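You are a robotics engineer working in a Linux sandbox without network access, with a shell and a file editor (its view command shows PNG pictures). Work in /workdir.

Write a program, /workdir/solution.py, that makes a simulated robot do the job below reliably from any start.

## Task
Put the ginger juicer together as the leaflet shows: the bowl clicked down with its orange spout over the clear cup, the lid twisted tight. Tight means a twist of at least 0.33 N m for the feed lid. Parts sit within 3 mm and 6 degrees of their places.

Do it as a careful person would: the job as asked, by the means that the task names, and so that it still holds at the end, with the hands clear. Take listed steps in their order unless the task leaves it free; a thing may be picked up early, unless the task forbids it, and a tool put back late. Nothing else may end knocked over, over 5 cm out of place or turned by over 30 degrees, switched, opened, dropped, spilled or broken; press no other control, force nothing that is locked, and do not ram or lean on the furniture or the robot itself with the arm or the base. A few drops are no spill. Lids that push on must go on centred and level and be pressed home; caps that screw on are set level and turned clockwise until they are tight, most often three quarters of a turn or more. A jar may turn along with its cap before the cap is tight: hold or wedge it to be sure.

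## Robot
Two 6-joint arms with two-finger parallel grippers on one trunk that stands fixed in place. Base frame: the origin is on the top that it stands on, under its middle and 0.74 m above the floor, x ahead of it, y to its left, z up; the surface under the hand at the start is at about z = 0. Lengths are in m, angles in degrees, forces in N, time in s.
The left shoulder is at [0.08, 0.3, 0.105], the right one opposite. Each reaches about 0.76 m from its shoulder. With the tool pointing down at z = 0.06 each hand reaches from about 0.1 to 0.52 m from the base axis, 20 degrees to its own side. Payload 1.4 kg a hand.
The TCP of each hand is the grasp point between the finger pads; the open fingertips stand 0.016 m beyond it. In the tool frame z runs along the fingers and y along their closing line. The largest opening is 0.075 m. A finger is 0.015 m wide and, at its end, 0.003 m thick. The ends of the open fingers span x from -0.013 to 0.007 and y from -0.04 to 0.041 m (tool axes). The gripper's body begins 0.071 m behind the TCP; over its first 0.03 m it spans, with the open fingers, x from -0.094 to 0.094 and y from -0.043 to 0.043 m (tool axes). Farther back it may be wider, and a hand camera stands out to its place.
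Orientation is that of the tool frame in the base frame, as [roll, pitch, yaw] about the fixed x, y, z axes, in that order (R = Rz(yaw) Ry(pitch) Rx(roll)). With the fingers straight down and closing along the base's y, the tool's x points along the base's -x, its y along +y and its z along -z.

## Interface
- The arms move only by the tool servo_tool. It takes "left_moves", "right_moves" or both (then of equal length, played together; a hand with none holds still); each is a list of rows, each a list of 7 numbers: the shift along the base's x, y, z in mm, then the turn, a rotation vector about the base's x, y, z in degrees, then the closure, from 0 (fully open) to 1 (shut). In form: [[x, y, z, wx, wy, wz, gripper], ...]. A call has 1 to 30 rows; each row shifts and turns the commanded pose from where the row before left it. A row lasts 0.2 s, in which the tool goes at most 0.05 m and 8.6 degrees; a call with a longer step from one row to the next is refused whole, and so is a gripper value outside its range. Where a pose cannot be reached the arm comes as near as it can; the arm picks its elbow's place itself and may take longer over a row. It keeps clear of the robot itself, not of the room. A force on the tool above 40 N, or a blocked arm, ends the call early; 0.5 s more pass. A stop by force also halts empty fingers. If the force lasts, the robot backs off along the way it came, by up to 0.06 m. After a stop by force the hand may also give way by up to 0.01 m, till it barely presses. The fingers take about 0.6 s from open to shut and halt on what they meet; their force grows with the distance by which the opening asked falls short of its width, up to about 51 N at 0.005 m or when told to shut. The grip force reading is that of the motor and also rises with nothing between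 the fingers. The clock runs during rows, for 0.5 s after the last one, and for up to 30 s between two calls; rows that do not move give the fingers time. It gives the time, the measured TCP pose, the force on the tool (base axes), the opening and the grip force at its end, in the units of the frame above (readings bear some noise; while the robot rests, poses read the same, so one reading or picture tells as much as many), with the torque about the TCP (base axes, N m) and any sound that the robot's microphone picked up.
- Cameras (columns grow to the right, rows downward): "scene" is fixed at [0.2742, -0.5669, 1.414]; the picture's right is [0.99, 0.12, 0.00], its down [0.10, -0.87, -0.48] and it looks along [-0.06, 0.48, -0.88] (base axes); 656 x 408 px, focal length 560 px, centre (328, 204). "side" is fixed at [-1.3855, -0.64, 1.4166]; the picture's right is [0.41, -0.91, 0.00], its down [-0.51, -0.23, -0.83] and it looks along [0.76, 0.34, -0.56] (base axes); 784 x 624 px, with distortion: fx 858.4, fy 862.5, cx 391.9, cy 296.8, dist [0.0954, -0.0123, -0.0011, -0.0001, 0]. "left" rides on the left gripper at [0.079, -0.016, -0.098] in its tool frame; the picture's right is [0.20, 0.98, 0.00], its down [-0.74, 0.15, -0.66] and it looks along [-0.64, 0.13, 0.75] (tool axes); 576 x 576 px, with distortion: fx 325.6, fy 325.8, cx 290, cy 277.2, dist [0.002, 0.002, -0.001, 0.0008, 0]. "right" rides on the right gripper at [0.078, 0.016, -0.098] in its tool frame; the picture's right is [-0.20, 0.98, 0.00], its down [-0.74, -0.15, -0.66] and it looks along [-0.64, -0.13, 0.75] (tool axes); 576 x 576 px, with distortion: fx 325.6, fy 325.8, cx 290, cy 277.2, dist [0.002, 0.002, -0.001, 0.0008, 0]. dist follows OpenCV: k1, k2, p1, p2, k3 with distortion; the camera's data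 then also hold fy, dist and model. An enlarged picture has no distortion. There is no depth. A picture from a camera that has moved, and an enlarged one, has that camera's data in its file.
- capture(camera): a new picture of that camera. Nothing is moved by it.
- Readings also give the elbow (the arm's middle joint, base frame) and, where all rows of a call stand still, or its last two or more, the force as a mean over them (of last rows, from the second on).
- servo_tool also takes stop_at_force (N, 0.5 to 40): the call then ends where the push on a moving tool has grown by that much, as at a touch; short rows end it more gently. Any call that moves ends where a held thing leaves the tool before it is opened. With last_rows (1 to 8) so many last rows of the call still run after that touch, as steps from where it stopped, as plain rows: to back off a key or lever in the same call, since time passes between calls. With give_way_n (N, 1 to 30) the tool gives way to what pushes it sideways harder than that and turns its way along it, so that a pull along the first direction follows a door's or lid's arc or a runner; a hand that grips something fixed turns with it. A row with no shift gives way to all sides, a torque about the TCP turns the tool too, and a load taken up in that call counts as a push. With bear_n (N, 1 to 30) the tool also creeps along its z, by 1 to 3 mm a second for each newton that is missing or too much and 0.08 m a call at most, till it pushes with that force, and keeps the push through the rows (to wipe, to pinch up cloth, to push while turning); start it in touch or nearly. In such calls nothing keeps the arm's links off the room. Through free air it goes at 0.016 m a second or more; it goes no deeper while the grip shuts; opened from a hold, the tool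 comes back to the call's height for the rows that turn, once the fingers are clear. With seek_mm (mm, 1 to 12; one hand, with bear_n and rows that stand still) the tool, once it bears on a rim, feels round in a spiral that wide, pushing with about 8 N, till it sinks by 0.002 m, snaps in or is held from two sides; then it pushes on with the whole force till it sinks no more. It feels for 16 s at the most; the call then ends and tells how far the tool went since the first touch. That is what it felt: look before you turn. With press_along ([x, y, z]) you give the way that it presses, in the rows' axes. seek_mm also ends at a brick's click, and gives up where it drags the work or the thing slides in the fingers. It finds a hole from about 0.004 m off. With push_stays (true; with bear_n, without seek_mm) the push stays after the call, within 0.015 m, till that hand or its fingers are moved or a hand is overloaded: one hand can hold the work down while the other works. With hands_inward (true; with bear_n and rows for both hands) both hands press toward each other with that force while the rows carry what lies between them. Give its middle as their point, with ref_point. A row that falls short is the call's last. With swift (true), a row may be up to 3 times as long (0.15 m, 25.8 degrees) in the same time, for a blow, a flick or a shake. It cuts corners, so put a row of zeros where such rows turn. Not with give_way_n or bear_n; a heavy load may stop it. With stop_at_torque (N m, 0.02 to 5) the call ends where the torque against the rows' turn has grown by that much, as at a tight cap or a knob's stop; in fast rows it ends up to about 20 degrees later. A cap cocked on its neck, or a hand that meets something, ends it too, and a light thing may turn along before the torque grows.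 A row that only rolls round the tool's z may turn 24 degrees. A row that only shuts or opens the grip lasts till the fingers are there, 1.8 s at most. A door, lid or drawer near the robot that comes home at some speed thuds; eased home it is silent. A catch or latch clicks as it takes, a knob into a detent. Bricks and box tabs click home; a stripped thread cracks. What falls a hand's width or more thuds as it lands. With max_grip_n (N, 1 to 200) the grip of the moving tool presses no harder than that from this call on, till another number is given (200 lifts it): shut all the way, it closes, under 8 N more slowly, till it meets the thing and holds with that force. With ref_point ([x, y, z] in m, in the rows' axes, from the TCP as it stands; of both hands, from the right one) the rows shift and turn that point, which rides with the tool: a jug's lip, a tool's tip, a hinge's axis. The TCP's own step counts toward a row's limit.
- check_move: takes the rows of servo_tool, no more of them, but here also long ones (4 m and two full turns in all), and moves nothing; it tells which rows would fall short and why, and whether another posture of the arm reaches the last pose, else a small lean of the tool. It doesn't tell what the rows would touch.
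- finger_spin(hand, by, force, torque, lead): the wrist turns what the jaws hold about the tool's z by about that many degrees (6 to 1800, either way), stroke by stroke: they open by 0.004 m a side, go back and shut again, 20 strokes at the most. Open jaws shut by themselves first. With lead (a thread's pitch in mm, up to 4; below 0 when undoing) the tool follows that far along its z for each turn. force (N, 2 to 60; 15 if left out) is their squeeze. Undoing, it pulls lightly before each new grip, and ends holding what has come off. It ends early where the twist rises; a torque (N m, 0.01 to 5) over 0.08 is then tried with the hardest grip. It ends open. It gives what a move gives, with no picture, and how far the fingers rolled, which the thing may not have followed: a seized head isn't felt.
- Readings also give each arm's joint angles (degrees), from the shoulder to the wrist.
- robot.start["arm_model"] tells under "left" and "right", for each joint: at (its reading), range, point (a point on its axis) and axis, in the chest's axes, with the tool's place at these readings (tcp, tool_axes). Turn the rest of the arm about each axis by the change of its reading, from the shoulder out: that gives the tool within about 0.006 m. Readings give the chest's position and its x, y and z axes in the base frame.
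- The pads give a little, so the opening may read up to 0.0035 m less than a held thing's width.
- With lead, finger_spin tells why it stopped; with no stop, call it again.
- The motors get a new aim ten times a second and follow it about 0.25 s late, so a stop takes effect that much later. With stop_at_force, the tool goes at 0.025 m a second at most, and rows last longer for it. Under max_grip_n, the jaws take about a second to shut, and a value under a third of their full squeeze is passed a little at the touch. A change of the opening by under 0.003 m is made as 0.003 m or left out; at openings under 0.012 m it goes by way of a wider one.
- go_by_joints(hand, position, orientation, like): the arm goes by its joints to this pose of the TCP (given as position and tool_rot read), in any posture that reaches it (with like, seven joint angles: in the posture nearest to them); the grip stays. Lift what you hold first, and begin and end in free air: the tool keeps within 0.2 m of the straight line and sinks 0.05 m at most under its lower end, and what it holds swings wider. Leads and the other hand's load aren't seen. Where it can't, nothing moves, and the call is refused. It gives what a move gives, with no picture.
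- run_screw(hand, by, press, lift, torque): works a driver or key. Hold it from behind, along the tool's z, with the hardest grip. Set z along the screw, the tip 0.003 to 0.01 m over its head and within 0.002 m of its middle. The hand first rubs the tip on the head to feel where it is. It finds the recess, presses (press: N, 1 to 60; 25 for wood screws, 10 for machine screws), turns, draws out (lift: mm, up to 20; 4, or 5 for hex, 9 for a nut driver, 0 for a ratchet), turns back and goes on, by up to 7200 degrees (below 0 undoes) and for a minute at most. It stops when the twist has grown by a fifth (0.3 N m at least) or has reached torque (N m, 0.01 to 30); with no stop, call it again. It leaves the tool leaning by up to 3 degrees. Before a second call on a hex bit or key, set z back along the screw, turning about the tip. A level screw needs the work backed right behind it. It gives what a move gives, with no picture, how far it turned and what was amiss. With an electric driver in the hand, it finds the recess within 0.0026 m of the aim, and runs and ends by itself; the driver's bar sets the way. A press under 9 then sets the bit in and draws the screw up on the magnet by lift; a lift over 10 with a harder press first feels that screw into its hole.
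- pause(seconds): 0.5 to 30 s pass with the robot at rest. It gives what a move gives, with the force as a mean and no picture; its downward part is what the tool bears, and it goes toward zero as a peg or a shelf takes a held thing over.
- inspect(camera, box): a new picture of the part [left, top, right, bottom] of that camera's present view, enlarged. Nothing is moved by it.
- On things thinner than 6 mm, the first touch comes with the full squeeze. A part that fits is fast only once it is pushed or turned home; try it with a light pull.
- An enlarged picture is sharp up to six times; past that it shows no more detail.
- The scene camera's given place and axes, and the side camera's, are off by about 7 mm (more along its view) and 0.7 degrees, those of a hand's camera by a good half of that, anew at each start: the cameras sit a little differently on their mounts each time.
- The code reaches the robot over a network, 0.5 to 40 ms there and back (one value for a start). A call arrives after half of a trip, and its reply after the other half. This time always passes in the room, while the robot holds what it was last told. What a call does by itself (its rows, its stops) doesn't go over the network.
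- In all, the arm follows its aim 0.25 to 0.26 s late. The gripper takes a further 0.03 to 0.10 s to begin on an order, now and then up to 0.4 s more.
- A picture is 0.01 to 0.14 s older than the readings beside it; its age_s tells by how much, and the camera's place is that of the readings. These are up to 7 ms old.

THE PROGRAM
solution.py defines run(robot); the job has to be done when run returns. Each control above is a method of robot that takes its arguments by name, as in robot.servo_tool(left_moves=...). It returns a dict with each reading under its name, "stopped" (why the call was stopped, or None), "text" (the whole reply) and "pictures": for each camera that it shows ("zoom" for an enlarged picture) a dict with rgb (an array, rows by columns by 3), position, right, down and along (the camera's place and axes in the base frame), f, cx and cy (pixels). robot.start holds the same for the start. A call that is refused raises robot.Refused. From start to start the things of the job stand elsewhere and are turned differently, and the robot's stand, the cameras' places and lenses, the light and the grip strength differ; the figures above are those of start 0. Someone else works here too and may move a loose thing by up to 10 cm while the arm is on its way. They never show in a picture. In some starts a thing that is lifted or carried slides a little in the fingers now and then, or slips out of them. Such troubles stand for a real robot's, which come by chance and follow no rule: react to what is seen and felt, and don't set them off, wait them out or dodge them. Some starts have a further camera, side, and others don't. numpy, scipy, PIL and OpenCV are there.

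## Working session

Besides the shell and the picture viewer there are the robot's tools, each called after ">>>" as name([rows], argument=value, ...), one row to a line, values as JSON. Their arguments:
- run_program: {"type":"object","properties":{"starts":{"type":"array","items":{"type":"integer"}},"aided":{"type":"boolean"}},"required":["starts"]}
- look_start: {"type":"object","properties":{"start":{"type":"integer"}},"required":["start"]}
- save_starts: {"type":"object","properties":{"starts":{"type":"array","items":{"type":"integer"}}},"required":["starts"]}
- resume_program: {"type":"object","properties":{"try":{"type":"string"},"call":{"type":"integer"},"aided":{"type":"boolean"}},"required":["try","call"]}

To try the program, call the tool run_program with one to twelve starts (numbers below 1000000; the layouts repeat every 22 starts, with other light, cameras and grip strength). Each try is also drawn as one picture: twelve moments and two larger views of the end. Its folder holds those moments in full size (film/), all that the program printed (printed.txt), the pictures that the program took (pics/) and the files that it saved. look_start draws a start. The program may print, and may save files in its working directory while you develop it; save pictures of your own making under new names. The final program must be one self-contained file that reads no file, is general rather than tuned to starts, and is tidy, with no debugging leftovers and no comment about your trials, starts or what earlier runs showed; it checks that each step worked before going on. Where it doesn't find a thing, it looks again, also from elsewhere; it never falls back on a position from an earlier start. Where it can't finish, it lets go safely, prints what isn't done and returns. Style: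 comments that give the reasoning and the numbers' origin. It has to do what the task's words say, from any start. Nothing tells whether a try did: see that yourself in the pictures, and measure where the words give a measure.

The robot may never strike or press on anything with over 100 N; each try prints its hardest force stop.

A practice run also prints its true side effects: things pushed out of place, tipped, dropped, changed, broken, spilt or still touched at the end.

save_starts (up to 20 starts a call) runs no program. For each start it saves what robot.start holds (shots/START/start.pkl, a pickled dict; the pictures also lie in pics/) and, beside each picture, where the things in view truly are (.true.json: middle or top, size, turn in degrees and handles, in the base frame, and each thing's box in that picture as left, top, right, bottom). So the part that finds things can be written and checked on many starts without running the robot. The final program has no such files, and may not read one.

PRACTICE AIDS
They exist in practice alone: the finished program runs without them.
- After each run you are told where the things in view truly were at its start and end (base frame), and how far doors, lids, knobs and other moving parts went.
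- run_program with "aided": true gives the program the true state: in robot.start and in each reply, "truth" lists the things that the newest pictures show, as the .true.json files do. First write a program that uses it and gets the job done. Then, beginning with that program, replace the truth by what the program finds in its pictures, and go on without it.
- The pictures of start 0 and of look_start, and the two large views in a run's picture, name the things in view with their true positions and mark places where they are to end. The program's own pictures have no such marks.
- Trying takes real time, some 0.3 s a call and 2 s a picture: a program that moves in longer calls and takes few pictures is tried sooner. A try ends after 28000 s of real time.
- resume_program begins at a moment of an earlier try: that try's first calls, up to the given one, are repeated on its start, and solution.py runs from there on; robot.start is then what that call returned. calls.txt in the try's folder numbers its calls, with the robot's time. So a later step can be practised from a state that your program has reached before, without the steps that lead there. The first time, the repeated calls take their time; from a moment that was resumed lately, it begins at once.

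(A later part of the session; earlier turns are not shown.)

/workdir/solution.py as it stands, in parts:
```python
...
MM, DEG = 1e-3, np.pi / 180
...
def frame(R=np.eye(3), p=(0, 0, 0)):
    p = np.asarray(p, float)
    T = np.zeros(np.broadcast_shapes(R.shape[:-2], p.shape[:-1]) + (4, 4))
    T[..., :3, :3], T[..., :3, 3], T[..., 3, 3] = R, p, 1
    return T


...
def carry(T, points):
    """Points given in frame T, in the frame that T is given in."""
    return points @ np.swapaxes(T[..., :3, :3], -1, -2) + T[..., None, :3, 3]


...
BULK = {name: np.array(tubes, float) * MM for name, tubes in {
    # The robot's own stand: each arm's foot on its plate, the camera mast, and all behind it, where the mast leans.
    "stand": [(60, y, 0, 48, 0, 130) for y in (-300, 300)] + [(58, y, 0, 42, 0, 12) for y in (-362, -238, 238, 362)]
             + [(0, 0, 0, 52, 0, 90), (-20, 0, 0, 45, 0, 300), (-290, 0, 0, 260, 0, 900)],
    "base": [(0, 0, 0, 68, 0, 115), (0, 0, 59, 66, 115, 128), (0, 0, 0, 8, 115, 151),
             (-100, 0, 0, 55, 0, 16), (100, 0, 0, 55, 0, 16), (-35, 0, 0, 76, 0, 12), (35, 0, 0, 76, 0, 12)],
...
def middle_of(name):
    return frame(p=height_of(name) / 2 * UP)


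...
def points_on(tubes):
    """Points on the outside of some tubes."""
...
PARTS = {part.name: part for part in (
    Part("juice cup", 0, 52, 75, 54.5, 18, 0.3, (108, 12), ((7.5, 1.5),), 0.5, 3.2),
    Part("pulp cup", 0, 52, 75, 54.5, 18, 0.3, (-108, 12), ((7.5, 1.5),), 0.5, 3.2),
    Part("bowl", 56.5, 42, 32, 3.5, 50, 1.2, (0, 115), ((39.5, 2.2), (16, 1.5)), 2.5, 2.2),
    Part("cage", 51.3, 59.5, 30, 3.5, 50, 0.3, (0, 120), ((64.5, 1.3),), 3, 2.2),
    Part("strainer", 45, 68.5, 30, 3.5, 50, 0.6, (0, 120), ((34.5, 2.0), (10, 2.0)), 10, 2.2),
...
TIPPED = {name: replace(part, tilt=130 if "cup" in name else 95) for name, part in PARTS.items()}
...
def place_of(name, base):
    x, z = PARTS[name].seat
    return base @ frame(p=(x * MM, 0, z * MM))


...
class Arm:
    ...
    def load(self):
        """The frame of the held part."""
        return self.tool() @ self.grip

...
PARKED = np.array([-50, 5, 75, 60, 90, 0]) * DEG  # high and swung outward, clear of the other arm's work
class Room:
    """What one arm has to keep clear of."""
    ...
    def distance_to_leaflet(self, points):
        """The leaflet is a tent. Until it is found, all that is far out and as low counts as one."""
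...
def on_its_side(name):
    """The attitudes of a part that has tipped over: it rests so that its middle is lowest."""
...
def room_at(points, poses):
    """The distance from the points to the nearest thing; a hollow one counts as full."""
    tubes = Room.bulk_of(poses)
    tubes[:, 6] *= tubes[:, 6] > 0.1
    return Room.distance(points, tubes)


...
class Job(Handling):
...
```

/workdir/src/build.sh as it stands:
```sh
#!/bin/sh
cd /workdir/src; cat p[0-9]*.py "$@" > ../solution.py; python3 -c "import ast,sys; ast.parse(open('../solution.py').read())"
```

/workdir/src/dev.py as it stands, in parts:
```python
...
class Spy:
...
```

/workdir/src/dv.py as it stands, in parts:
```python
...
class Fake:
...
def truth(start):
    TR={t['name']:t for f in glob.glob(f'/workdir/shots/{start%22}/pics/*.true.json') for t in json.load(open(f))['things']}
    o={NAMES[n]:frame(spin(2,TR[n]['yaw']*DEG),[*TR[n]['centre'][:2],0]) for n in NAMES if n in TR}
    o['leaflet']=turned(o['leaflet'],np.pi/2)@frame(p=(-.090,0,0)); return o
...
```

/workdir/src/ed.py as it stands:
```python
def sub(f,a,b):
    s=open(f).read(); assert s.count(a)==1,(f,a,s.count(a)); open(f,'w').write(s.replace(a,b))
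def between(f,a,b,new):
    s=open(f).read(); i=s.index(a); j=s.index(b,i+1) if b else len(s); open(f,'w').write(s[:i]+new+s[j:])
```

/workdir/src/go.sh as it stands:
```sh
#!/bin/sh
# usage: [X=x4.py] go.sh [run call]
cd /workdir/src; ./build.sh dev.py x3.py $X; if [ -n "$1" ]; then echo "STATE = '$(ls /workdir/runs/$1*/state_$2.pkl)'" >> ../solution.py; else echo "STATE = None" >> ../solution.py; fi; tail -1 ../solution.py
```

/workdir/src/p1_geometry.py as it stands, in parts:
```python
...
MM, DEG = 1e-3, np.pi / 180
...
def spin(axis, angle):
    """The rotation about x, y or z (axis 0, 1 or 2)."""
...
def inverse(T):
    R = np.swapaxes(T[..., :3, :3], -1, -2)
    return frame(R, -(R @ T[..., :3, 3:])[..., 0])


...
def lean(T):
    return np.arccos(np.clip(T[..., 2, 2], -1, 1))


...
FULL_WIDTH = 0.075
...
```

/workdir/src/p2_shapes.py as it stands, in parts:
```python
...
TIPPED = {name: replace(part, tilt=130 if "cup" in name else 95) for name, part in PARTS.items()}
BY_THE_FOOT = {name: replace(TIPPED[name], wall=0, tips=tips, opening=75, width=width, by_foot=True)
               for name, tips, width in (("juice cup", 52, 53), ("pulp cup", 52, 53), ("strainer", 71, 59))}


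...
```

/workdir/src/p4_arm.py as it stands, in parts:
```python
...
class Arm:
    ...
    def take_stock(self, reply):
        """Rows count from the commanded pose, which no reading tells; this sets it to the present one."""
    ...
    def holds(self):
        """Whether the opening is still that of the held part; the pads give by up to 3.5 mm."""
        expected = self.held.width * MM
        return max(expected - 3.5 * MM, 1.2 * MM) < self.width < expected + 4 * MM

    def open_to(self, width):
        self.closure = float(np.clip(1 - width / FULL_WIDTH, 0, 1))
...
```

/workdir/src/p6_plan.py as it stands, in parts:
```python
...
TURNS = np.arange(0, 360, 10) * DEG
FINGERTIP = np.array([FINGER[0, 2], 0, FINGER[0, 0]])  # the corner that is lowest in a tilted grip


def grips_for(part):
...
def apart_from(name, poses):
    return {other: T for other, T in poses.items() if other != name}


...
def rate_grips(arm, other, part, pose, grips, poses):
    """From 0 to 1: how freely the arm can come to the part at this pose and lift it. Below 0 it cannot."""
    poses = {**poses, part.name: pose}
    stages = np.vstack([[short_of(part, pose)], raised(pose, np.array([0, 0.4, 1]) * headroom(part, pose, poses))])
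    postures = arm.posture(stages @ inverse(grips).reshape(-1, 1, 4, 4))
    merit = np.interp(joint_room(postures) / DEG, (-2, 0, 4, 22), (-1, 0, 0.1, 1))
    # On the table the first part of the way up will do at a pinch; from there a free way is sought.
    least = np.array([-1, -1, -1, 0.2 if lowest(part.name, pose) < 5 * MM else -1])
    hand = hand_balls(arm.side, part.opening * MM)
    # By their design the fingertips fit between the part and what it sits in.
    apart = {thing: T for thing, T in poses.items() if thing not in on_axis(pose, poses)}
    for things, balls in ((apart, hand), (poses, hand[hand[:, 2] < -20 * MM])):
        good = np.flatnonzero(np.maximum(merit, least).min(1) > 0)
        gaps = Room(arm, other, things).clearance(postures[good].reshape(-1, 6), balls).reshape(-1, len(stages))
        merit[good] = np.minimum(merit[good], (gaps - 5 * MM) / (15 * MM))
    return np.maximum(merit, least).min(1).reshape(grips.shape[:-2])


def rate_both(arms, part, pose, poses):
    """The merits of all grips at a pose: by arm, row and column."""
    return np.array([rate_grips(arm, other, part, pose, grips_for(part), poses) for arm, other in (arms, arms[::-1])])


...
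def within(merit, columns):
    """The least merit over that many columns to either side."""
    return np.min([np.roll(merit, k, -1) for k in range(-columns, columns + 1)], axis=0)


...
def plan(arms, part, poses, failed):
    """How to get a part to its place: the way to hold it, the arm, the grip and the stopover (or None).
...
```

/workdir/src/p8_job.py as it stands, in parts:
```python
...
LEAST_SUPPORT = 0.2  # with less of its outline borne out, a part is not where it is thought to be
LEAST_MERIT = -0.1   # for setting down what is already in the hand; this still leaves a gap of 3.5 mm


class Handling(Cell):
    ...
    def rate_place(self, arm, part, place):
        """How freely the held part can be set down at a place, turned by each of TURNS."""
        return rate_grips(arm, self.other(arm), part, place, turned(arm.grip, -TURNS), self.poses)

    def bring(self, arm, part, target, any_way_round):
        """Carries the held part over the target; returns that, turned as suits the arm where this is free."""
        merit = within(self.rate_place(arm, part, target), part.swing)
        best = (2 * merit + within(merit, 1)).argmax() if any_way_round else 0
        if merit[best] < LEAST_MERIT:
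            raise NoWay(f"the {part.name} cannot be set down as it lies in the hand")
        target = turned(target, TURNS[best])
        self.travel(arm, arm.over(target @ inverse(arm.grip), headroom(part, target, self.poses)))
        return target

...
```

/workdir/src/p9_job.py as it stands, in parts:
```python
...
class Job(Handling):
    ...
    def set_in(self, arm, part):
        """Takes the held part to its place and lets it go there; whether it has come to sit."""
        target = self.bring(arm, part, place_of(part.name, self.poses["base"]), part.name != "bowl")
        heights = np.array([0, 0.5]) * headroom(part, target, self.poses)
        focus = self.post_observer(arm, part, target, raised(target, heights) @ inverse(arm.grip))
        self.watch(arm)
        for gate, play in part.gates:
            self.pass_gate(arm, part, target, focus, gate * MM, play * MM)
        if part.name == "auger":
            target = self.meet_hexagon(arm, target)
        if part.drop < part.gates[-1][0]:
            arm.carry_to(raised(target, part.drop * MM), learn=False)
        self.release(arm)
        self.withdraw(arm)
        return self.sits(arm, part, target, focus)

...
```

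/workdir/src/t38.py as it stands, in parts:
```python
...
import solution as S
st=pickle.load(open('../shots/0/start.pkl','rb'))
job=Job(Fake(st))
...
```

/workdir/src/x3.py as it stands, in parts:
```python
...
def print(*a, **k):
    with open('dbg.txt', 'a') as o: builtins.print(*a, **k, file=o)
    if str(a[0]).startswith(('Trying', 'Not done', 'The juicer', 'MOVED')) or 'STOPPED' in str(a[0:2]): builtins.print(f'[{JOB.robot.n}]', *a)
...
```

```bash
cd /workdir/src; cat > /tmp/e.py <<'E'
from ed import *
sub('p8_job.py','LEAST_MERIT = -0.1   # for setting down what is already in the hand; this still leaves a gap of 3.5 mm\n','')
sub('p6_plan.py',"# the corner that is lowest in a tilted grip\n","# the corner that is lowest in a tilted grip\nLEAST_MERIT = -0.1  # for setting down what is already in the hand; this still leaves a gap of 3.5 mm\n")
sub('p6_plan.py',"good = np.flatnonzero(np.maximum(merit, least).min(1) > 0)","good = np.flatnonzero(np.maximum(merit, least).min(1) >= LEAST_MERIT)")
E
PYTHONPATH=. python3 /tmp/e.py; ./build.sh; cat > t39.py <<'E'
"""Monte Carlo of falls of the auger"""
from dv import *
import solution as S
st=pickle.load(open('../shots/0/start.pkl','rb'))
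job=Job(Fake(st))
for a in job.arms: a.q=PARKED.copy()
T=[truth(s) for s in range(20)]
def gap(n,poses):
    pts=carry(poses[n],points_on(BULK[n])); g=room_at(pts,apart_from(n,poses)).min()
    return min(g,(Room(None,None,poses).distance_to_leaflet(pts)).min())
name='auger'; t=TIPPED[name]
H={'stem':t,'foot55':replace(t,tips=55,opening=75,by_foot=True),'foot55/130':replace(t,tips=55,opening=75,by_foot=True,tilt=130),
 'foot45/130':replace(t,tips=45,opening=75,by_foot=True,tilt=130),'foot65/130':replace(t,tips=65,opening=75,by_foot=True,tilt=130),
 'head30/130':replace(t,tips=30,opening=75,tilt=130),'stem72/110':replace(t,tips=72,tilt=110)}
rng=np.random.default_rng(int(sys.argv[2])); res=[]
while len(res)<int(sys.argv[1]):
    P=dict(T[rng.integers(20)])
    if name not in P: continue
    for n in PARTS:
        if n==name: break
        P[n]=place_of(n,P['base'])
    att=on_its_side(name); k=rng.integers(len(att)); P[name]=frame(p=P[name][:3,3]+np.r_[rng.normal(size=2)*.035,0])@att[k]
    if gap(name,P)<-4*MM: continue
    res.append([rate_both(job.arms,h,P[name],P).max() for h in H.values()])
    if max(res[-1][:2])<=0: print(((P[name]@middle_of(name))[:2,3]-[0,P['base'][1,3]]).round(3),P['base'][1,3],k*15,np.array(res[-1]).round(2))
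r=np.array(res)
for i,n in enumerate(H): print(n,(r[:,i]>0).mean(),(r[:,[0,i]].max(1)>0).mean(),(r[:,[0,i]].max(1)>=-.1).mean())
print('all',(r.max(1)>0).mean())
E
export OMP_NUM_THREADS=1 OPENBLAS_NUM_THREADS=1; (python3 t39.py 30 1 > /tmp/o1 & python3 t39.py 30 2 > /tmp/o2; wait); cat /tmp/o1 /tmp/o2
```

```text
[ 0.462 -0.003] -0.055 0 [-0.38 -0.11 -0.11 -0.12 -0.38 -0.17 -0.39]
[ 0.471 -0.086] 0.145 150 [-0.18 -0.54 -0.34 -0.12 -0.15  0.06 -0.08]
[ 0.486 -0.052] 0.045 210 [-0.18 -0.28  0.2   0.2   0.2  -0.13 -0.12]
[ 0.422 -0.085] 0.145 225 [-0.13 -0.15 -0.15  0.1  -0.06 -0.15 -0.13]
[ 0.456 -0.143] -0.055 180 [-0.14 -1.    0.2   0.2   0.2  -0.11 -0.17]
[ 0.479 -0.18 ] 0.145 0 [-0.22 -0.26 -0.26 -0.1  -0.26  0.48  0.09]
[ 0.483 -0.057] -0.055 150 [-0.29 -0.21 -0.16 -0.18 -0.14 -0.11 -0.11]
[ 0.487 -0.073] 0.145 15 [-0.15 -0.11 -0.11 -0.12 -0.12  0.17  0.09]
[ 0.486 -0.06 ] 0.145 135 [-0.11 -0.37 -0.11 -0.18 -0.25 -0.21 -0.11]
[ 0.441 -0.106] 0.045 225 [-0.15 -0.01  0.43  0.45  0.36 -0.12 -0.11]
stem 0.5666666666666667 0.5666666666666667 0.6
foot55 0.3 0.6666666666666666 0.7
foot55/130 0.5666666666666667 0.7666666666666667 0.7666666666666667
foot45/130 0.6 0.8 0.8
foot65/130 0.5333333333333333 0.7666666666666667 0.8
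head30/130 0.6333333333333333 0.7333333333333333 0.7666666666666667
stem72/110 0.6666666666666666 0.6666666666666666 0.7666666666666667
all 0.9
[ 0.432 -0.046] 0.045 135 [-0.12 -0.02 -0.02  0.02 -0.04  0.06 -0.13]
[ 0.48  -0.033] 0.045 180 [-0.13 -0.2  -0.2  -0.75 -0.11 -0.12 -0.1 ]
[0.472 0.016] 0.145 150 [-0.1  -0.57 -0.24 -0.2  -0.16 -0.16 -0.13]
[0.502 0.06 ] -0.055 30 [-0.38 -0.15  0.02  0.1  -0.3  -0.1  -0.21]
[ 0.473 -0.004] 0.045 150 [-0.15 -0.39 -0.39 -0.13 -0.68 -0.23 -0.1 ]
[ 0.484 -0.059] -0.055 0 [-1.   -0.2  -0.2  -0.13 -0.16 -0.12 -0.31]
[ 0.478 -0.025] -0.055 195 [-0.11 -0.95 -0.22 -0.13 -0.13 -0.17 -0.17]
[ 0.481 -0.171] -0.055 195 [-0.11 -1.    0.5   0.5   0.43 -0.11 -0.19]
[ 0.496 -0.065] 0.145 330 [-0.01 -0.31 -0.1  -0.02 -0.11 -0.31  0.11]
[ 0.504 -0.096] 0.045 30 [-0.47 -0.02  0.04  0.13 -0.06  0.48 -0.21]
[ 0.5   -0.152] 0.145 300 [-0.12 -0.01  0.04  0.16 -0.06  0.2  -0.06]
[ 0.438 -0.085] -0.055 195 [-0.11 -0.11  0.05  0.05  0.04 -0.14 -0.23]
stem 0.5 0.5 0.5333333333333333
foot55 0.4 0.6 0.7333333333333333
foot55/130 0.6666666666666666 0.7666666666666667 0.8333333333333334
foot45/130 0.7 0.8 0.8333333333333334
foot65/130 0.5 0.6666666666666666 0.8
head30/130 0.6333333333333333 0.6333333333333333 0.7
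stem72/110 0.5666666666666667 0.5666666666666667 0.6
all 0.8333333333333334
```

```bash
cd /workdir/src; cat > /tmp/e.py <<'E'
from ed import *
sub('p2_shapes.py','''BY_THE_FOOT = {name: replace(TIPPED[name], wall=0, tips=tips, opening=75, width=width, by_foot=True)
               for name, tips, width in (("juice cup", 52, 53), ("pulp cup", 52, 53), ("strainer", 71, 59))}
''','''# Where its head cannot be got at, it is taken by its other end; the heavy auger nearly by its middle.
BY_THE_FOOT = {name: replace(PARTS[name], wall=0, tips=tips, opening=75, width=width, tilt=tilt, by_foot=True)
               for name, tips, width, tilt in (("juice cup", 52, 53, 130), ("pulp cup", 52, 53, 130),
                                               ("strainer", 71, 59, 95), ("auger", 45, 55, 130),
                                               ("pusher", 55, 37, 95))}
''')
sub('p4_arm.py','''        expected = self.held.width * MM
        return max(expected - 3.5 * MM, 1.2 * MM) < self.width < expected + 4 * MM
''','''        expected = self.held.width * MM
        over = (12 if self.held.by_foot else 4) * MM  # most parts widen from the foot up; the auger has flights too
        return max(expected - 3.5 * MM, 1.2 * MM) < self.width < expected + over
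''')
sub('p8_job.py','def bring(self, arm, part, target, any_way_round):','def bring(self, arm, part, target, any_way_round, swing=0):')
sub('p8_job.py','within(self.rate_place(arm, part, target), part.swing)','within(self.rate_place(arm, part, target), swing)')
sub('p9_job.py','''place_of(part.name, self.poses["base"]), part.name != "bowl")''','''place_of(part.name, self.poses["base"]), part.name != "bowl", part.swing)''')
E
PYTHONPATH=. python3 /tmp/e.py; cat > x6.py <<'E'
_begin = begin
def begin(robot, state):
    D = pickle.load(open('/workdir/s161.pkl', 'rb'))
    spy = Spy(robot, 402); spy.start = dict(robot.start)
    spy.start['pictures'] = pickle.load(open('/workdir/shots/161/start.pkl', 'rb'))['pictures']
    global JOB
    JOB = Job(spy)
    JOB.poses, JOB.lost, JOB.mounted = D['poses'], D['lost'], D['mounted']
    JOB.did = ("find the juicer's base", "click the bowl down") + tuple(f"set the {n} in its place" for n in JOB.mounted)
    for a, (e, m) in zip(JOB.arms, D['arms']):
        a.errors, a.mount = e, m; a.closure = 1 - a.width / FULL_WIDTH
        a.take_stock(spy.pause(seconds=0.5))
    return JOB, {}
_grasp = Job.grasp
def grasp(self, arm, part, pose):
    try: _grasp(self, arm, part, pose)
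    finally: print('MOVED: grasp', part.name, part.by_foot, round(arm.width / MM, 1))
Job.grasp = grasp
_steps = Job.steps
def steps(self):
    for k, s in enumerate(_steps(self)):
        if k < 8: yield s
Job.steps = steps
E
X=x6.py ./go.sh; cat > t40.py <<'E'
from dv import *
st=pickle.load(open('../shots/161/start.pkl','rb'))
job=Job(Fake(st)); D=pickle.load(open('/workdir/s161.pkl','rb'))
for a,(e,m) in zip(job.arms,D['arms']): a.q=PARKED.copy(); a.errors,a.mount=e,m
P=D['poses']
for head in (135,150,165):
    P['auger']=frame(spin(2,head*DEG)@spin(1,78*DEG),P['base'][:3,3]+(0.091,-0.064,0.035))@inverse(middle_of('auger'))
    t=time.time(); h,arm,g,stop=plan(job.arms,PARTS['auger'],P,[])
    print(head,h.by_foot,arm.name,round(180-lean(g)/DEG),stop[:3,3],lean(stop)/DEG,time.time()-t)
E
python3 t40.py
```

```text
STATE = None
135 True right 105 [ 0.24  -0.177  0.023] 82.0 76.40524911880493
150 True right 100 [ 0.24  -0.117  0.023] 82.0 137.15457439422607
165 True right 100 [ 0.24  -0.117  0.023] 82.0 137.53316473960876
```

>>> resume_program(try="057_start161", call=402, aided=true)

```text
start 161: the program ran to its end; ended at 1582 s after 183 calls; force stops 0; side effects: none; picture: runs/059_start161/film.png
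truly, at the start (base frame, m): pulp cup middle [0.187, -0.156, 0.04], turned -173.0 degrees; juice cup middle [0.221, 0.256, 0.04], turned 29.0 degrees; wiper cage middle [0.128, 0.095, 0.035], turned -100.0 degrees; cone strainer middle [0.081, -0.146, 0.04], turned -108.0 degrees; juicer auger middle [0.463, -0.03, 0.041], turned 84.0 degrees; juicer pusher middle [0.47, 0.142, 0.042], turned -133.0 degrees; juicer bowl middle [0.408, 0.322, 0.033], turned 99.0 degrees; feed lid middle [0.407, -0.287, 0.05], turned 155.0 degrees; drip pan middle [0.281, -0.496, 0.015], turned -65.0 degrees; cross bar middle [0.44, -0.52, 0.012], turned -87.0 degrees; juicer base middle [0.33, 0.045, 0.076], turned -90.0 degrees; juicer leaflet middle [0.619, 0.045, 0.133], turned -90.0 degrees; honey press frame middle [0.33, -0.705, 0.08], turned -90.0 degrees
truly, at the end (base frame, m): pulp cup middle [0.332, 0.153, 0.052], turned -135.0 degrees; juice cup middle [0.33, -0.063, 0.052], turned 7.0 degrees; wiper cage middle [0.33, 0.044, 0.155], turned -142.0 degrees; cone strainer middle [0.33, 0.046, 0.16], turned -25.0 degrees; juicer auger middle [0.421, -0.019, 0.037], turned 83.0 degrees; juicer pusher middle [0.47, 0.142, 0.042], turned -133.0 degrees; juicer bowl middle [0.33, 0.046, 0.148], turned -90.0 degrees; feed lid middle [0.407, -0.287, 0.05], turned 155.0 degrees; juicer base middle [0.33, 0.045, 0.076], turned -90.0 degrees; juicer leaflet middle [0.619, 0.045, 0.133], turned -90.0 degrees; walnut tray middle [0.22, 0.7, 0.014], turned -90.0 degrees
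[415] MOVED:   [415] find auger in 3 views: (76.3,-42.4,30.8) lean(49.7,-28.5) yaw 63.5 | true[415] (91,-64,-16..90) tilt 66 yaw 173
[433] MOVED:   [433] find auger in 4 views: (123.2,-78.3,23.7) lean(-51.1,20.2) yaw -116.6 | true[433] (91,-64,-16..90) tilt 66 yaw 173
[446] Trying to set the auger in its place: the auger is no longer where it was.
[459] Trying to set the auger in its place: the auger is no longer where it was.
[472] Trying to set the auger in its place: the auger is no longer where it was.
[485] Trying to set the auger in its place: the auger is no longer where it was.
[501] Trying to set the auger in its place: the fingers do not get round the auger.
[514] Trying to set the auger in its place: the auger is no longer where it was.
[532] MOVED:   [532] find auger in 4 views: NONE | true[532] (91,-64,-16..90) tilt 66 yaw 173
[547] MOVED:   [547] find auger in 8 views: (120.1,-75.8,25.7) lean(-55.9,9.3) yaw -103.1 | true[547] (91,-64,-16..90) tilt 66 yaw 173
[564] MOVED:   [564] find auger in 4 views: NONE | true[564] (91,-64,-16..90) tilt 66 yaw 173
[578] MOVED:   [578] find auger in 8 views: (122.8,-75.6,25.6) lean(-54.8,12.5) yaw -103.2 | true[578] (91,-64,-16..90) tilt 66 yaw 173
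CRASH PicklingError("Can't pickle <class '<run_path>.Arm'>: import of module '<run_path>' failed")
```

```bash
cd /workdir; cp bak10/solution_final.py solution.py; cut -c1-200 runs/059_start161/dbg.txt | head -70; ls runs/059_start161 | tr '\n' ' '
```

```text
MOVED:   [415] find auger in 3 views: (76.3,-42.4,30.8) lean(49.7,-28.5) yaw 63.5 | true[415] (91,-64,-16..90) tilt 66 yaw 173
PLAN auger right 75 [0.28 0.41]
  [422] recheck pusher (139.3,98.2,1.0) lean(0.1,-0.1) yaw 91.7 sup 0.47/0.3 moved 2.0mm 0.1d  | true[422] (140,97,0..83) tilt 0 yaw -43
  [422] recheck auger (78.3,-45.0,25.5) lean(49.7,-28.5) yaw -126.3 sup 0.13/1.0 moved 6.2mm 3.7d  | true[422] (91,-64,-16..90) tilt 66 yaw 173
MOVED:   [433] find auger in 4 views: (123.2,-78.3,23.7) lean(-51.1,20.2) yaw -116.6 | true[433] (91,-64,-16..90) tilt 66 yaw 173
PLAN auger right 95 [ 0.28 -0.2 ]
  [440] recheck pusher (139.2,99.6,-1.7) lean(-0.0,-0.0) yaw 91.7 sup 0.68/1.0 moved 3.1mm 0.0d  | true[440] (140,97,0..83) tilt 0 yaw -43
  [440] recheck auger (122.3,-80.0,24.9) lean(-50.8,20.4) yaw -116.4 sup 0.30/1.0 moved 2.2mm 0.9d  | true[440] (91,-64,-16..90) tilt 66 yaw 173
  [446] reach auger (125.1,-75.8,22.6) lean(-52.7,17.1) yaw -117.3 sup 0.18/1.0 moved 5.5mm 4.5d  | true[446] (91,-64,-16..90) tilt 66 yaw 173
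Trying to set the auger in its place: the auger is no longer where it was.
PLAN auger right 95 [ 0.28 -0.2 ]
  [453] recheck pusher (139.0,99.9,-1.3) lean(-0.0,-0.0) yaw 91.7 sup 0.70/1.0 moved 3.2mm 0.0d  | true[453] (140,97,0..83) tilt 0 yaw -43
  [453] recheck auger (124.5,-79.9,26.0) lean(-51.4,20.0) yaw -116.8 sup 0.27/1.0 moved 2.5mm 1.6d  | true[453] (91,-64,-16..90) tilt 66 yaw 173
  [459] reach auger (125.7,-75.7,22.5) lean(-52.5,17.3) yaw -117.0 sup 0.18/1.0 moved 5.6mm 3.0d  | true[459] (91,-64,-16..90) tilt 66 yaw 173
Trying to set the auger in its place: the auger is no longer where it was.
PLAN auger right 95 [ 0.26 -0.32]
  [466] recheck pusher (138.9,99.7,-1.8) lean(-0.0,-0.0) yaw 91.7 sup 0.66/1.0 moved 3.3mm 0.0d  | true[466] (140,97,0..83) tilt 0 yaw -43
  [466] recheck auger (126.0,-80.3,27.2) lean(-51.8,19.9) yaw -117.3 sup 0.26/1.0 moved 1.9mm 1.4d  | true[466] (91,-64,-16..90) tilt 66 yaw 173
  [472] reach auger (126.2,-76.2,22.0) lean(-52.7,17.5) yaw -117.3 sup 0.19/1.0 moved 6.7mm 2.6d  | true[472] (91,-64,-16..90) tilt 66 yaw 173
Trying to set the auger in its place: the auger is no longer where it was.
PLAN auger right 95 [ 0.26 -0.32]
  [479] recheck pusher (140.2,99.8,-1.2) lean(-0.0,-0.0) yaw 91.7 sup 0.65/1.0 moved 2.6mm 0.0d  | true[479] (140,97,0..83) tilt 0 yaw -43
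  [479] recheck auger (124.4,-80.6,27.0) lean(-51.3,20.3) yaw -116.9 sup 0.28/1.0 moved 1.6mm 1.4d  | true[479] (91,-64,-16..90) tilt 66 yaw 173
  [485] reach auger (125.2,-76.3,22.8) lean(-52.1,18.6) yaw -117.1 sup 0.20/1.0 moved 6.0mm 2.0d  | true[485] (91,-64,-16..90) tilt 66 yaw 173
Trying to set the auger in its place: the auger is no longer where it was.
PLAN auger right 95 [ 0.26 -0.32]
  [492] recheck pusher (139.4,99.8,-1.8) lean(-0.0,-0.0) yaw 91.7 sup 0.64/1.0 moved 3.1mm 0.0d  | true[492] (140,97,0..83) tilt 0 yaw -43
  [492] recheck auger (124.6,-81.3,27.1) lean(-51.2,20.3) yaw -116.8 sup 0.24/1.0 moved 0.7mm 0.2d  | true[492] (91,-64,-16..90) tilt 66 yaw 173
  [498] reach auger (125.0,-76.1,23.1) lean(-51.7,19.1) yaw -116.7 sup 0.23/1.0 moved 6.5mm 1.3d  | true[498] (91,-64,-16..90) tilt 66 yaw 173
Trying to set the auger in its place: the fingers do not get round the auger.
PLAN auger right 95 [ 0.26 -0.32]
  [508] recheck pusher (140.3,99.7,-1.7) lean(-0.0,-0.0) yaw 91.7 sup 0.65/1.0 moved 2.7mm 0.0d  | true[508] (140,97,0..83) tilt 0 yaw -43
  [508] recheck auger (123.1,-80.6,25.4) lean(-50.8,20.3) yaw -116.4 sup 0.31/1.0 moved 2.3mm 1.4d  | true[508] (91,-64,-16..90) tilt 66 yaw 173
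  [514] reach auger (124.5,-77.4,25.4) lean(-52.3,16.6) yaw -116.5 sup 0.18/1.0 moved 3.5mm 4.0d  | true[514] (91,-64,-16..90) tilt 66 yaw 173
Trying to set the auger in its place: the auger is no longer where it was.
PLAN auger right 95 [ 0.26 -0.32]
  [521] recheck pusher (139.6,98.1,-2.1) lean(-0.1,-0.0) yaw 91.7 sup 0.53/0.8 moved 2.4mm 0.1d  | true[521] (140,97,0..83) tilt 0 yaw -43
  [521] recheck auger (124.3,-79.7,29.0) lean(-52.1,18.2) yaw -117.0 sup 0.19/1.0 moved 3.8mm 2.9d  | true[521] (91,-64,-16..90) tilt 66 yaw 173
MOVED:   [532] find auger in 4 views: NONE | true[532] (91,-64,-16..90) tilt 66 yaw 173
MOVED:   [547] find auger in 8 views: (120.1,-75.8,25.7) lean(-55.9,9.3) yaw -103.1 | true[547] (91,-64,-16..90) tilt 66 yaw 173
PLAN auger right 95 [ 0.28 -0.2 ]
  [553] recheck pusher (139.5,100.0,-1.6) lean(-0.0,-0.0) yaw 91.7 sup 0.68/1.0 moved 3.1mm 0.1d  | true[553] (140,97,0..83) tilt 0 yaw -43
  [553] recheck auger (119.9,-77.6,25.4) lean(-56.1,7.8) yaw -103.1 sup 0.12/1.0 moved 1.8mm 1.5d  | true[553] (91,-64,-16..90) tilt 66 yaw 173
MOVED:   [564] find auger in 4 views: NONE | true[564] (91,-64,-16..90) tilt 66 yaw 173
MOVED:   [578] find auger in 8 views: (122.8,-75.6,25.6) lean(-54.8,12.5) yaw -103.2 | true[578] (91,-64,-16..90) tilt 66 yaw 173
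PLAN auger right 95 [ 0.28 -0.2 ]
  [585] recheck pusher (139.4,97.6,-0.4) lean(0.1,-0.1) yaw 91.7 sup 0.45/1.0 moved 1.5mm 0.1d  | true[585] (140,97,0..83) tilt 0 yaw -43
  [585] recheck auger (126.3,-73.9,22.6) lean(-54.1,13.5) yaw -103.3 sup 0.20/1.0 moved 4.9mm 2.6d  | true[585] (91,-64,-16..90) tilt 66 yaw 173
Traceback (most recent call last):
  File "solution.py", line 2115, in run
    try: _run(robot)
         ~~~~^^^^^^^
  File "solution.py", line 1986, in run
    while steps and job.carry_out(*steps[0]):
                    ~~~~~~~~~~~~~^^^^^^^^^^^
  File "solution.py", line 2108, in carry_out
    checkpoint(text + f' cpu {time.process_time():.0f}'); return r
    ~~~~~~~~~~^^^^^^^^^^^^^^^^^^^^^^^^^^^^^^^^^^^^^^^^^^
  File "solution.py", line 2077, in checkpoint
    pickle.dump(dict(n=n, arms=arms, job={k: v for k, v in vars(j).items() if k not in ('robot', 'arms', 'views', 'sightings')}, packed=[pack(v) for v in j.views] if len(j.views) > 10 else [], truth=j
    ~~~~~~~~~~~^^^^^^^^^^^^^^^^^^^^^^^^^^^^^^^^^^^^^^^^^^^^^^^^^^^^^^^^^^^^^^^^^^^^^^^^^^^^^^^^^^^^^^^^^^^^^^^^^^^^^^^^^^^^^^^^^^^^^^^^^^^^^^^^^^^^^^^^^^^^^^^^^^^^^^^^^^^^^^^^^^^^^^^^^^^^^^^^^^^^^^^^^
_pickle.PicklingError: Can't pickle <class '<run_path>.Arm'>: import of module '<run_path>' failed

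calls.txt dbg.txt film film.png find_0415.pkl find_0433.pkl find_0532.pkl find_0547.pkl find_0564.pkl find_0578.pkl fit_0422.jpg fit_0440.jpg fit_0446.jpg fit_0453.jpg fit_0459.jpg fit_0466.jpg fit_0472.jpg fit_0479.jpg fit_0485.jpg fit_0492.jpg fit_0498.jpg fit_0508.jpg fit_0514.jpg fit_0521.jpg fit_0553.jpg fit_0585.jpg log.txt pics printed.txt solution.py state_585.pkl 
```

```bash
cd /workdir; python3 - <<'E'
import cv2,numpy as np
d='runs/059_start161/'
ims=[cv2.imread(d+f'fit_{n:04d}.jpg') for n in (422,440,446,498,553,585)]
cv2.imwrite('/tmp/a.png',np.vstack([np.hstack(ims[:3]),np.hstack(ims[3:])]))
E
grep -n -A14 "^--- 499\|^--- 500\|^--- 501" runs/059_start161/log.txt | grep -v "^.*left_" | cut -c1-200 | head -50; sed -n '/^def outline/,/^def scan/p' src/p3_vision.py; sed -n '/^def fit/,/^def find_mount/p' src/p3_vision.py
```

```text
1650:--- 499 servo_tool right_moves=12 max_grip_n=200 by call<play<play<glide
1651-time: 1250.9
1660-right_position: [0.4343, -0.0204, 0.0525]
1661-right_tool_rot: [153.5, -18.8, 162.4]
1662-right_wrist_force: [1.5, -0.3, 2.8]
1663-right_mean force: [0.76, -0.43, 2.83]
1664-right_moment: [-0.13, 0.09, -0.08]
--
1672:--- 500 servo_tool right_moves=7 max_grip_n=200 by call<play<play<glide
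1673-time: 1252.8
1682-right_position: [0.4341, -0.0203, 0.0495]
1683-right_tool_rot: [153.5, -18.8, 162.5]
1684-right_wrist_force: [0.7, 0.1, 2.4]
1685-right_mean force: [1.07, -0.49, 3.08]
1686-right_moment: [-0.11, 0.08, -0.05]
--
1694:--- 501 servo_tool right_moves=7 max_grip_n=200 by call<play<play<glide
1695-time: 1254.8
1704-right_position: [0.4331, -0.02, 0.0474]
1705-right_tool_rot: [153.7, -19.1, 162.4]
1706-right_wrist_force: [-2.7, -1.7, 1.6]
1707-right_mean force: [-2.25, -1.75, 1.47]
1708-right_moment: [-0.1, 0.0, -0.02]
def outline(name, poses, camera, step):
    """Those edges of a thing that nothing in poses hides, in its own frame.

    Gives points, tangents (turned so that edge_normals points out of the body), tints and worth.
    A crease within a solid body may show or not, as the light falls, and so is worth less.
    """
    eye = camera[:3, 3]
    local_eye = carry(inverse(poses[name]), eye[None])[0]
    edges = [body.edges(local_eye, step) for body in SHAPES[name]]
    points, tangents, normals, silhouette = map(np.concatenate, zip(*edges))
    tints = np.repeat([body.tint for body in SHAPES[name]], [len(edge[0]) for edge in edges], axis=0)
    worth = np.where(silhouette | ~tints.any(1), 1.0, 0.3)
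    tangents[(np.cross(tangents, points - local_eye) * normals).sum(1) < 0] *= -1
    off_surface = carry(poses[name], points + 0.4 * MM * normals)
    seen = (off_surface - eye) @ camera[:3, 2] > 30 * MM
    for other, pose in poses.items():
        # A cup's flank that shows within 4 mm of the motor's own, stronger edge would be mistaken for that.
        probes = carry(poses[name], points + 4 * MM * normals) if other == "base" and "cup" in name else off_surface
        local = carry(inverse(pose), np.vstack([probes, eye]))
        for body in SHAPES[other]:
            seen[seen] = ~body.hides(local[:-1][seen], local[-1])
    return points[seen], tangents[seen], (tints * silhouette[:, None])[seen], worth[seen]


def scan(views, name, poses, moves, blur):
def fit(views, poses, loose, anchors=(), reach=4 * MM, camera_spread=spread(1.0, 0.2)):
    """Moves the things in loose (name: standard deviations in its axes) onto the pictures' edges.

    The anchors stay put and only tell the cameras' own small errors; those of the arm model are
    about 1 mm and 0.2 degrees. Each round matches edges and takes a Gauss-Newton step, while the
    matching distance shrinks from reach to about a pixel.
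    """
    stations = list({(view.arm.name, *view.q): view.camera for view in views}.items())
    slot = {key: 6 * k for k, key in enumerate([*loose, *dict(stations)])}
    prior = np.concatenate([*loose.values()] + [camera_spread] * len(stations)) ** -2.0
    state, now = np.zeros(len(prior)), dict(poses)
    for distance in np.r_[np.geomspace(reach, 0.4 * MM, 8), 0.4 * MM]:
        H, g = np.diag(prior), -prior * state
        hits, counts, seen = ({name: 0.0 for name in [*loose, *anchors]} for _ in range(3))
        for view in views:
            k = slot[(view.arm.name, *view.q)]
            camera = view.camera @ twist(state[k:k + 6])
            for name in hits:
                T = inverse(camera) @ now[name]
                edges = outline(name, now, camera, max(2.5 * MM, 4 * length(T[:3, 3]) / view.focal[0]))
                shown = view.shows(view.project(carry(T, edges[0])))
                if shown.sum() < 8:
                    continue
                own, tangents, tints, worth = (column[shown] for column in edges)
                points = carry(T, own)
                pixels, normals = view.project(points), edge_normals(points, tangents @ T[:3, :3].T)
                per_metre = view.focal[0] / np.median(points[:, 2])
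                offset, weight = view.nearest_edges(pixels, normals, tints, np.hypot(0.6, distance * per_metre))
                weight *= worth
                hits[name], counts[name] = hits[name] + weight.sum(), counts[name] + worth.sum()
                seen[name] += shown.mean()
                # How the edge moves across itself when its point moves, in pixels a metre.
                pull = np.c_[normals, -(normals * points[:, :2]).sum(1) / points[:, 2]] * view.focal[0] / points[:, 2:]
                J = np.zeros((len(points), len(state)))
                J[:, k:k + 6] = -np.c_[pull, np.cross(points, pull)]
                if name in loose:
                    pull = pull @ T[:3, :3]
                    J[:, slot[name]:slot[name] + 6] = np.c_[pull, np.cross(own, pull)]
                # Neighbouring points err together: by about half a pixel and 0.3 mm, six at a time.
                weight = weight / (6 * (0.5 ** 2 + (0.3 * MM * per_metre) ** 2))
                H += J.T @ (J * weight[:, None])
                g += J.T @ (weight * offset)
        state += np.linalg.solve(H, g)
        now.update({name: poses[name] @ twist(state[slot[name]:slot[name] + 6]) for name in loose})
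    covariance = np.linalg.inv(H)
    return Fit(now, {name: hits[name] / max(counts[name], 1) for name in hits}, seen,
               {name: np.linalg.inv(covariance[slot[name]:, slot[name]:][:6, :6]) for name in loose})


# The fingers' edges as the hand camera sees them: x, distance out from the pad, z (tool frame).
FINGER_OUTLINE = np.array([(-36, 0.6, -21.5), (-6, -0.7, 13), (8, -0.7, 15.5), (7.7, 1.9, 13.5),
                           (8, 6.4, -12.5), (7.8, 21.5, -48), (4.7, 24.7, -54)]) * MM


def find_mount(views, width):
```

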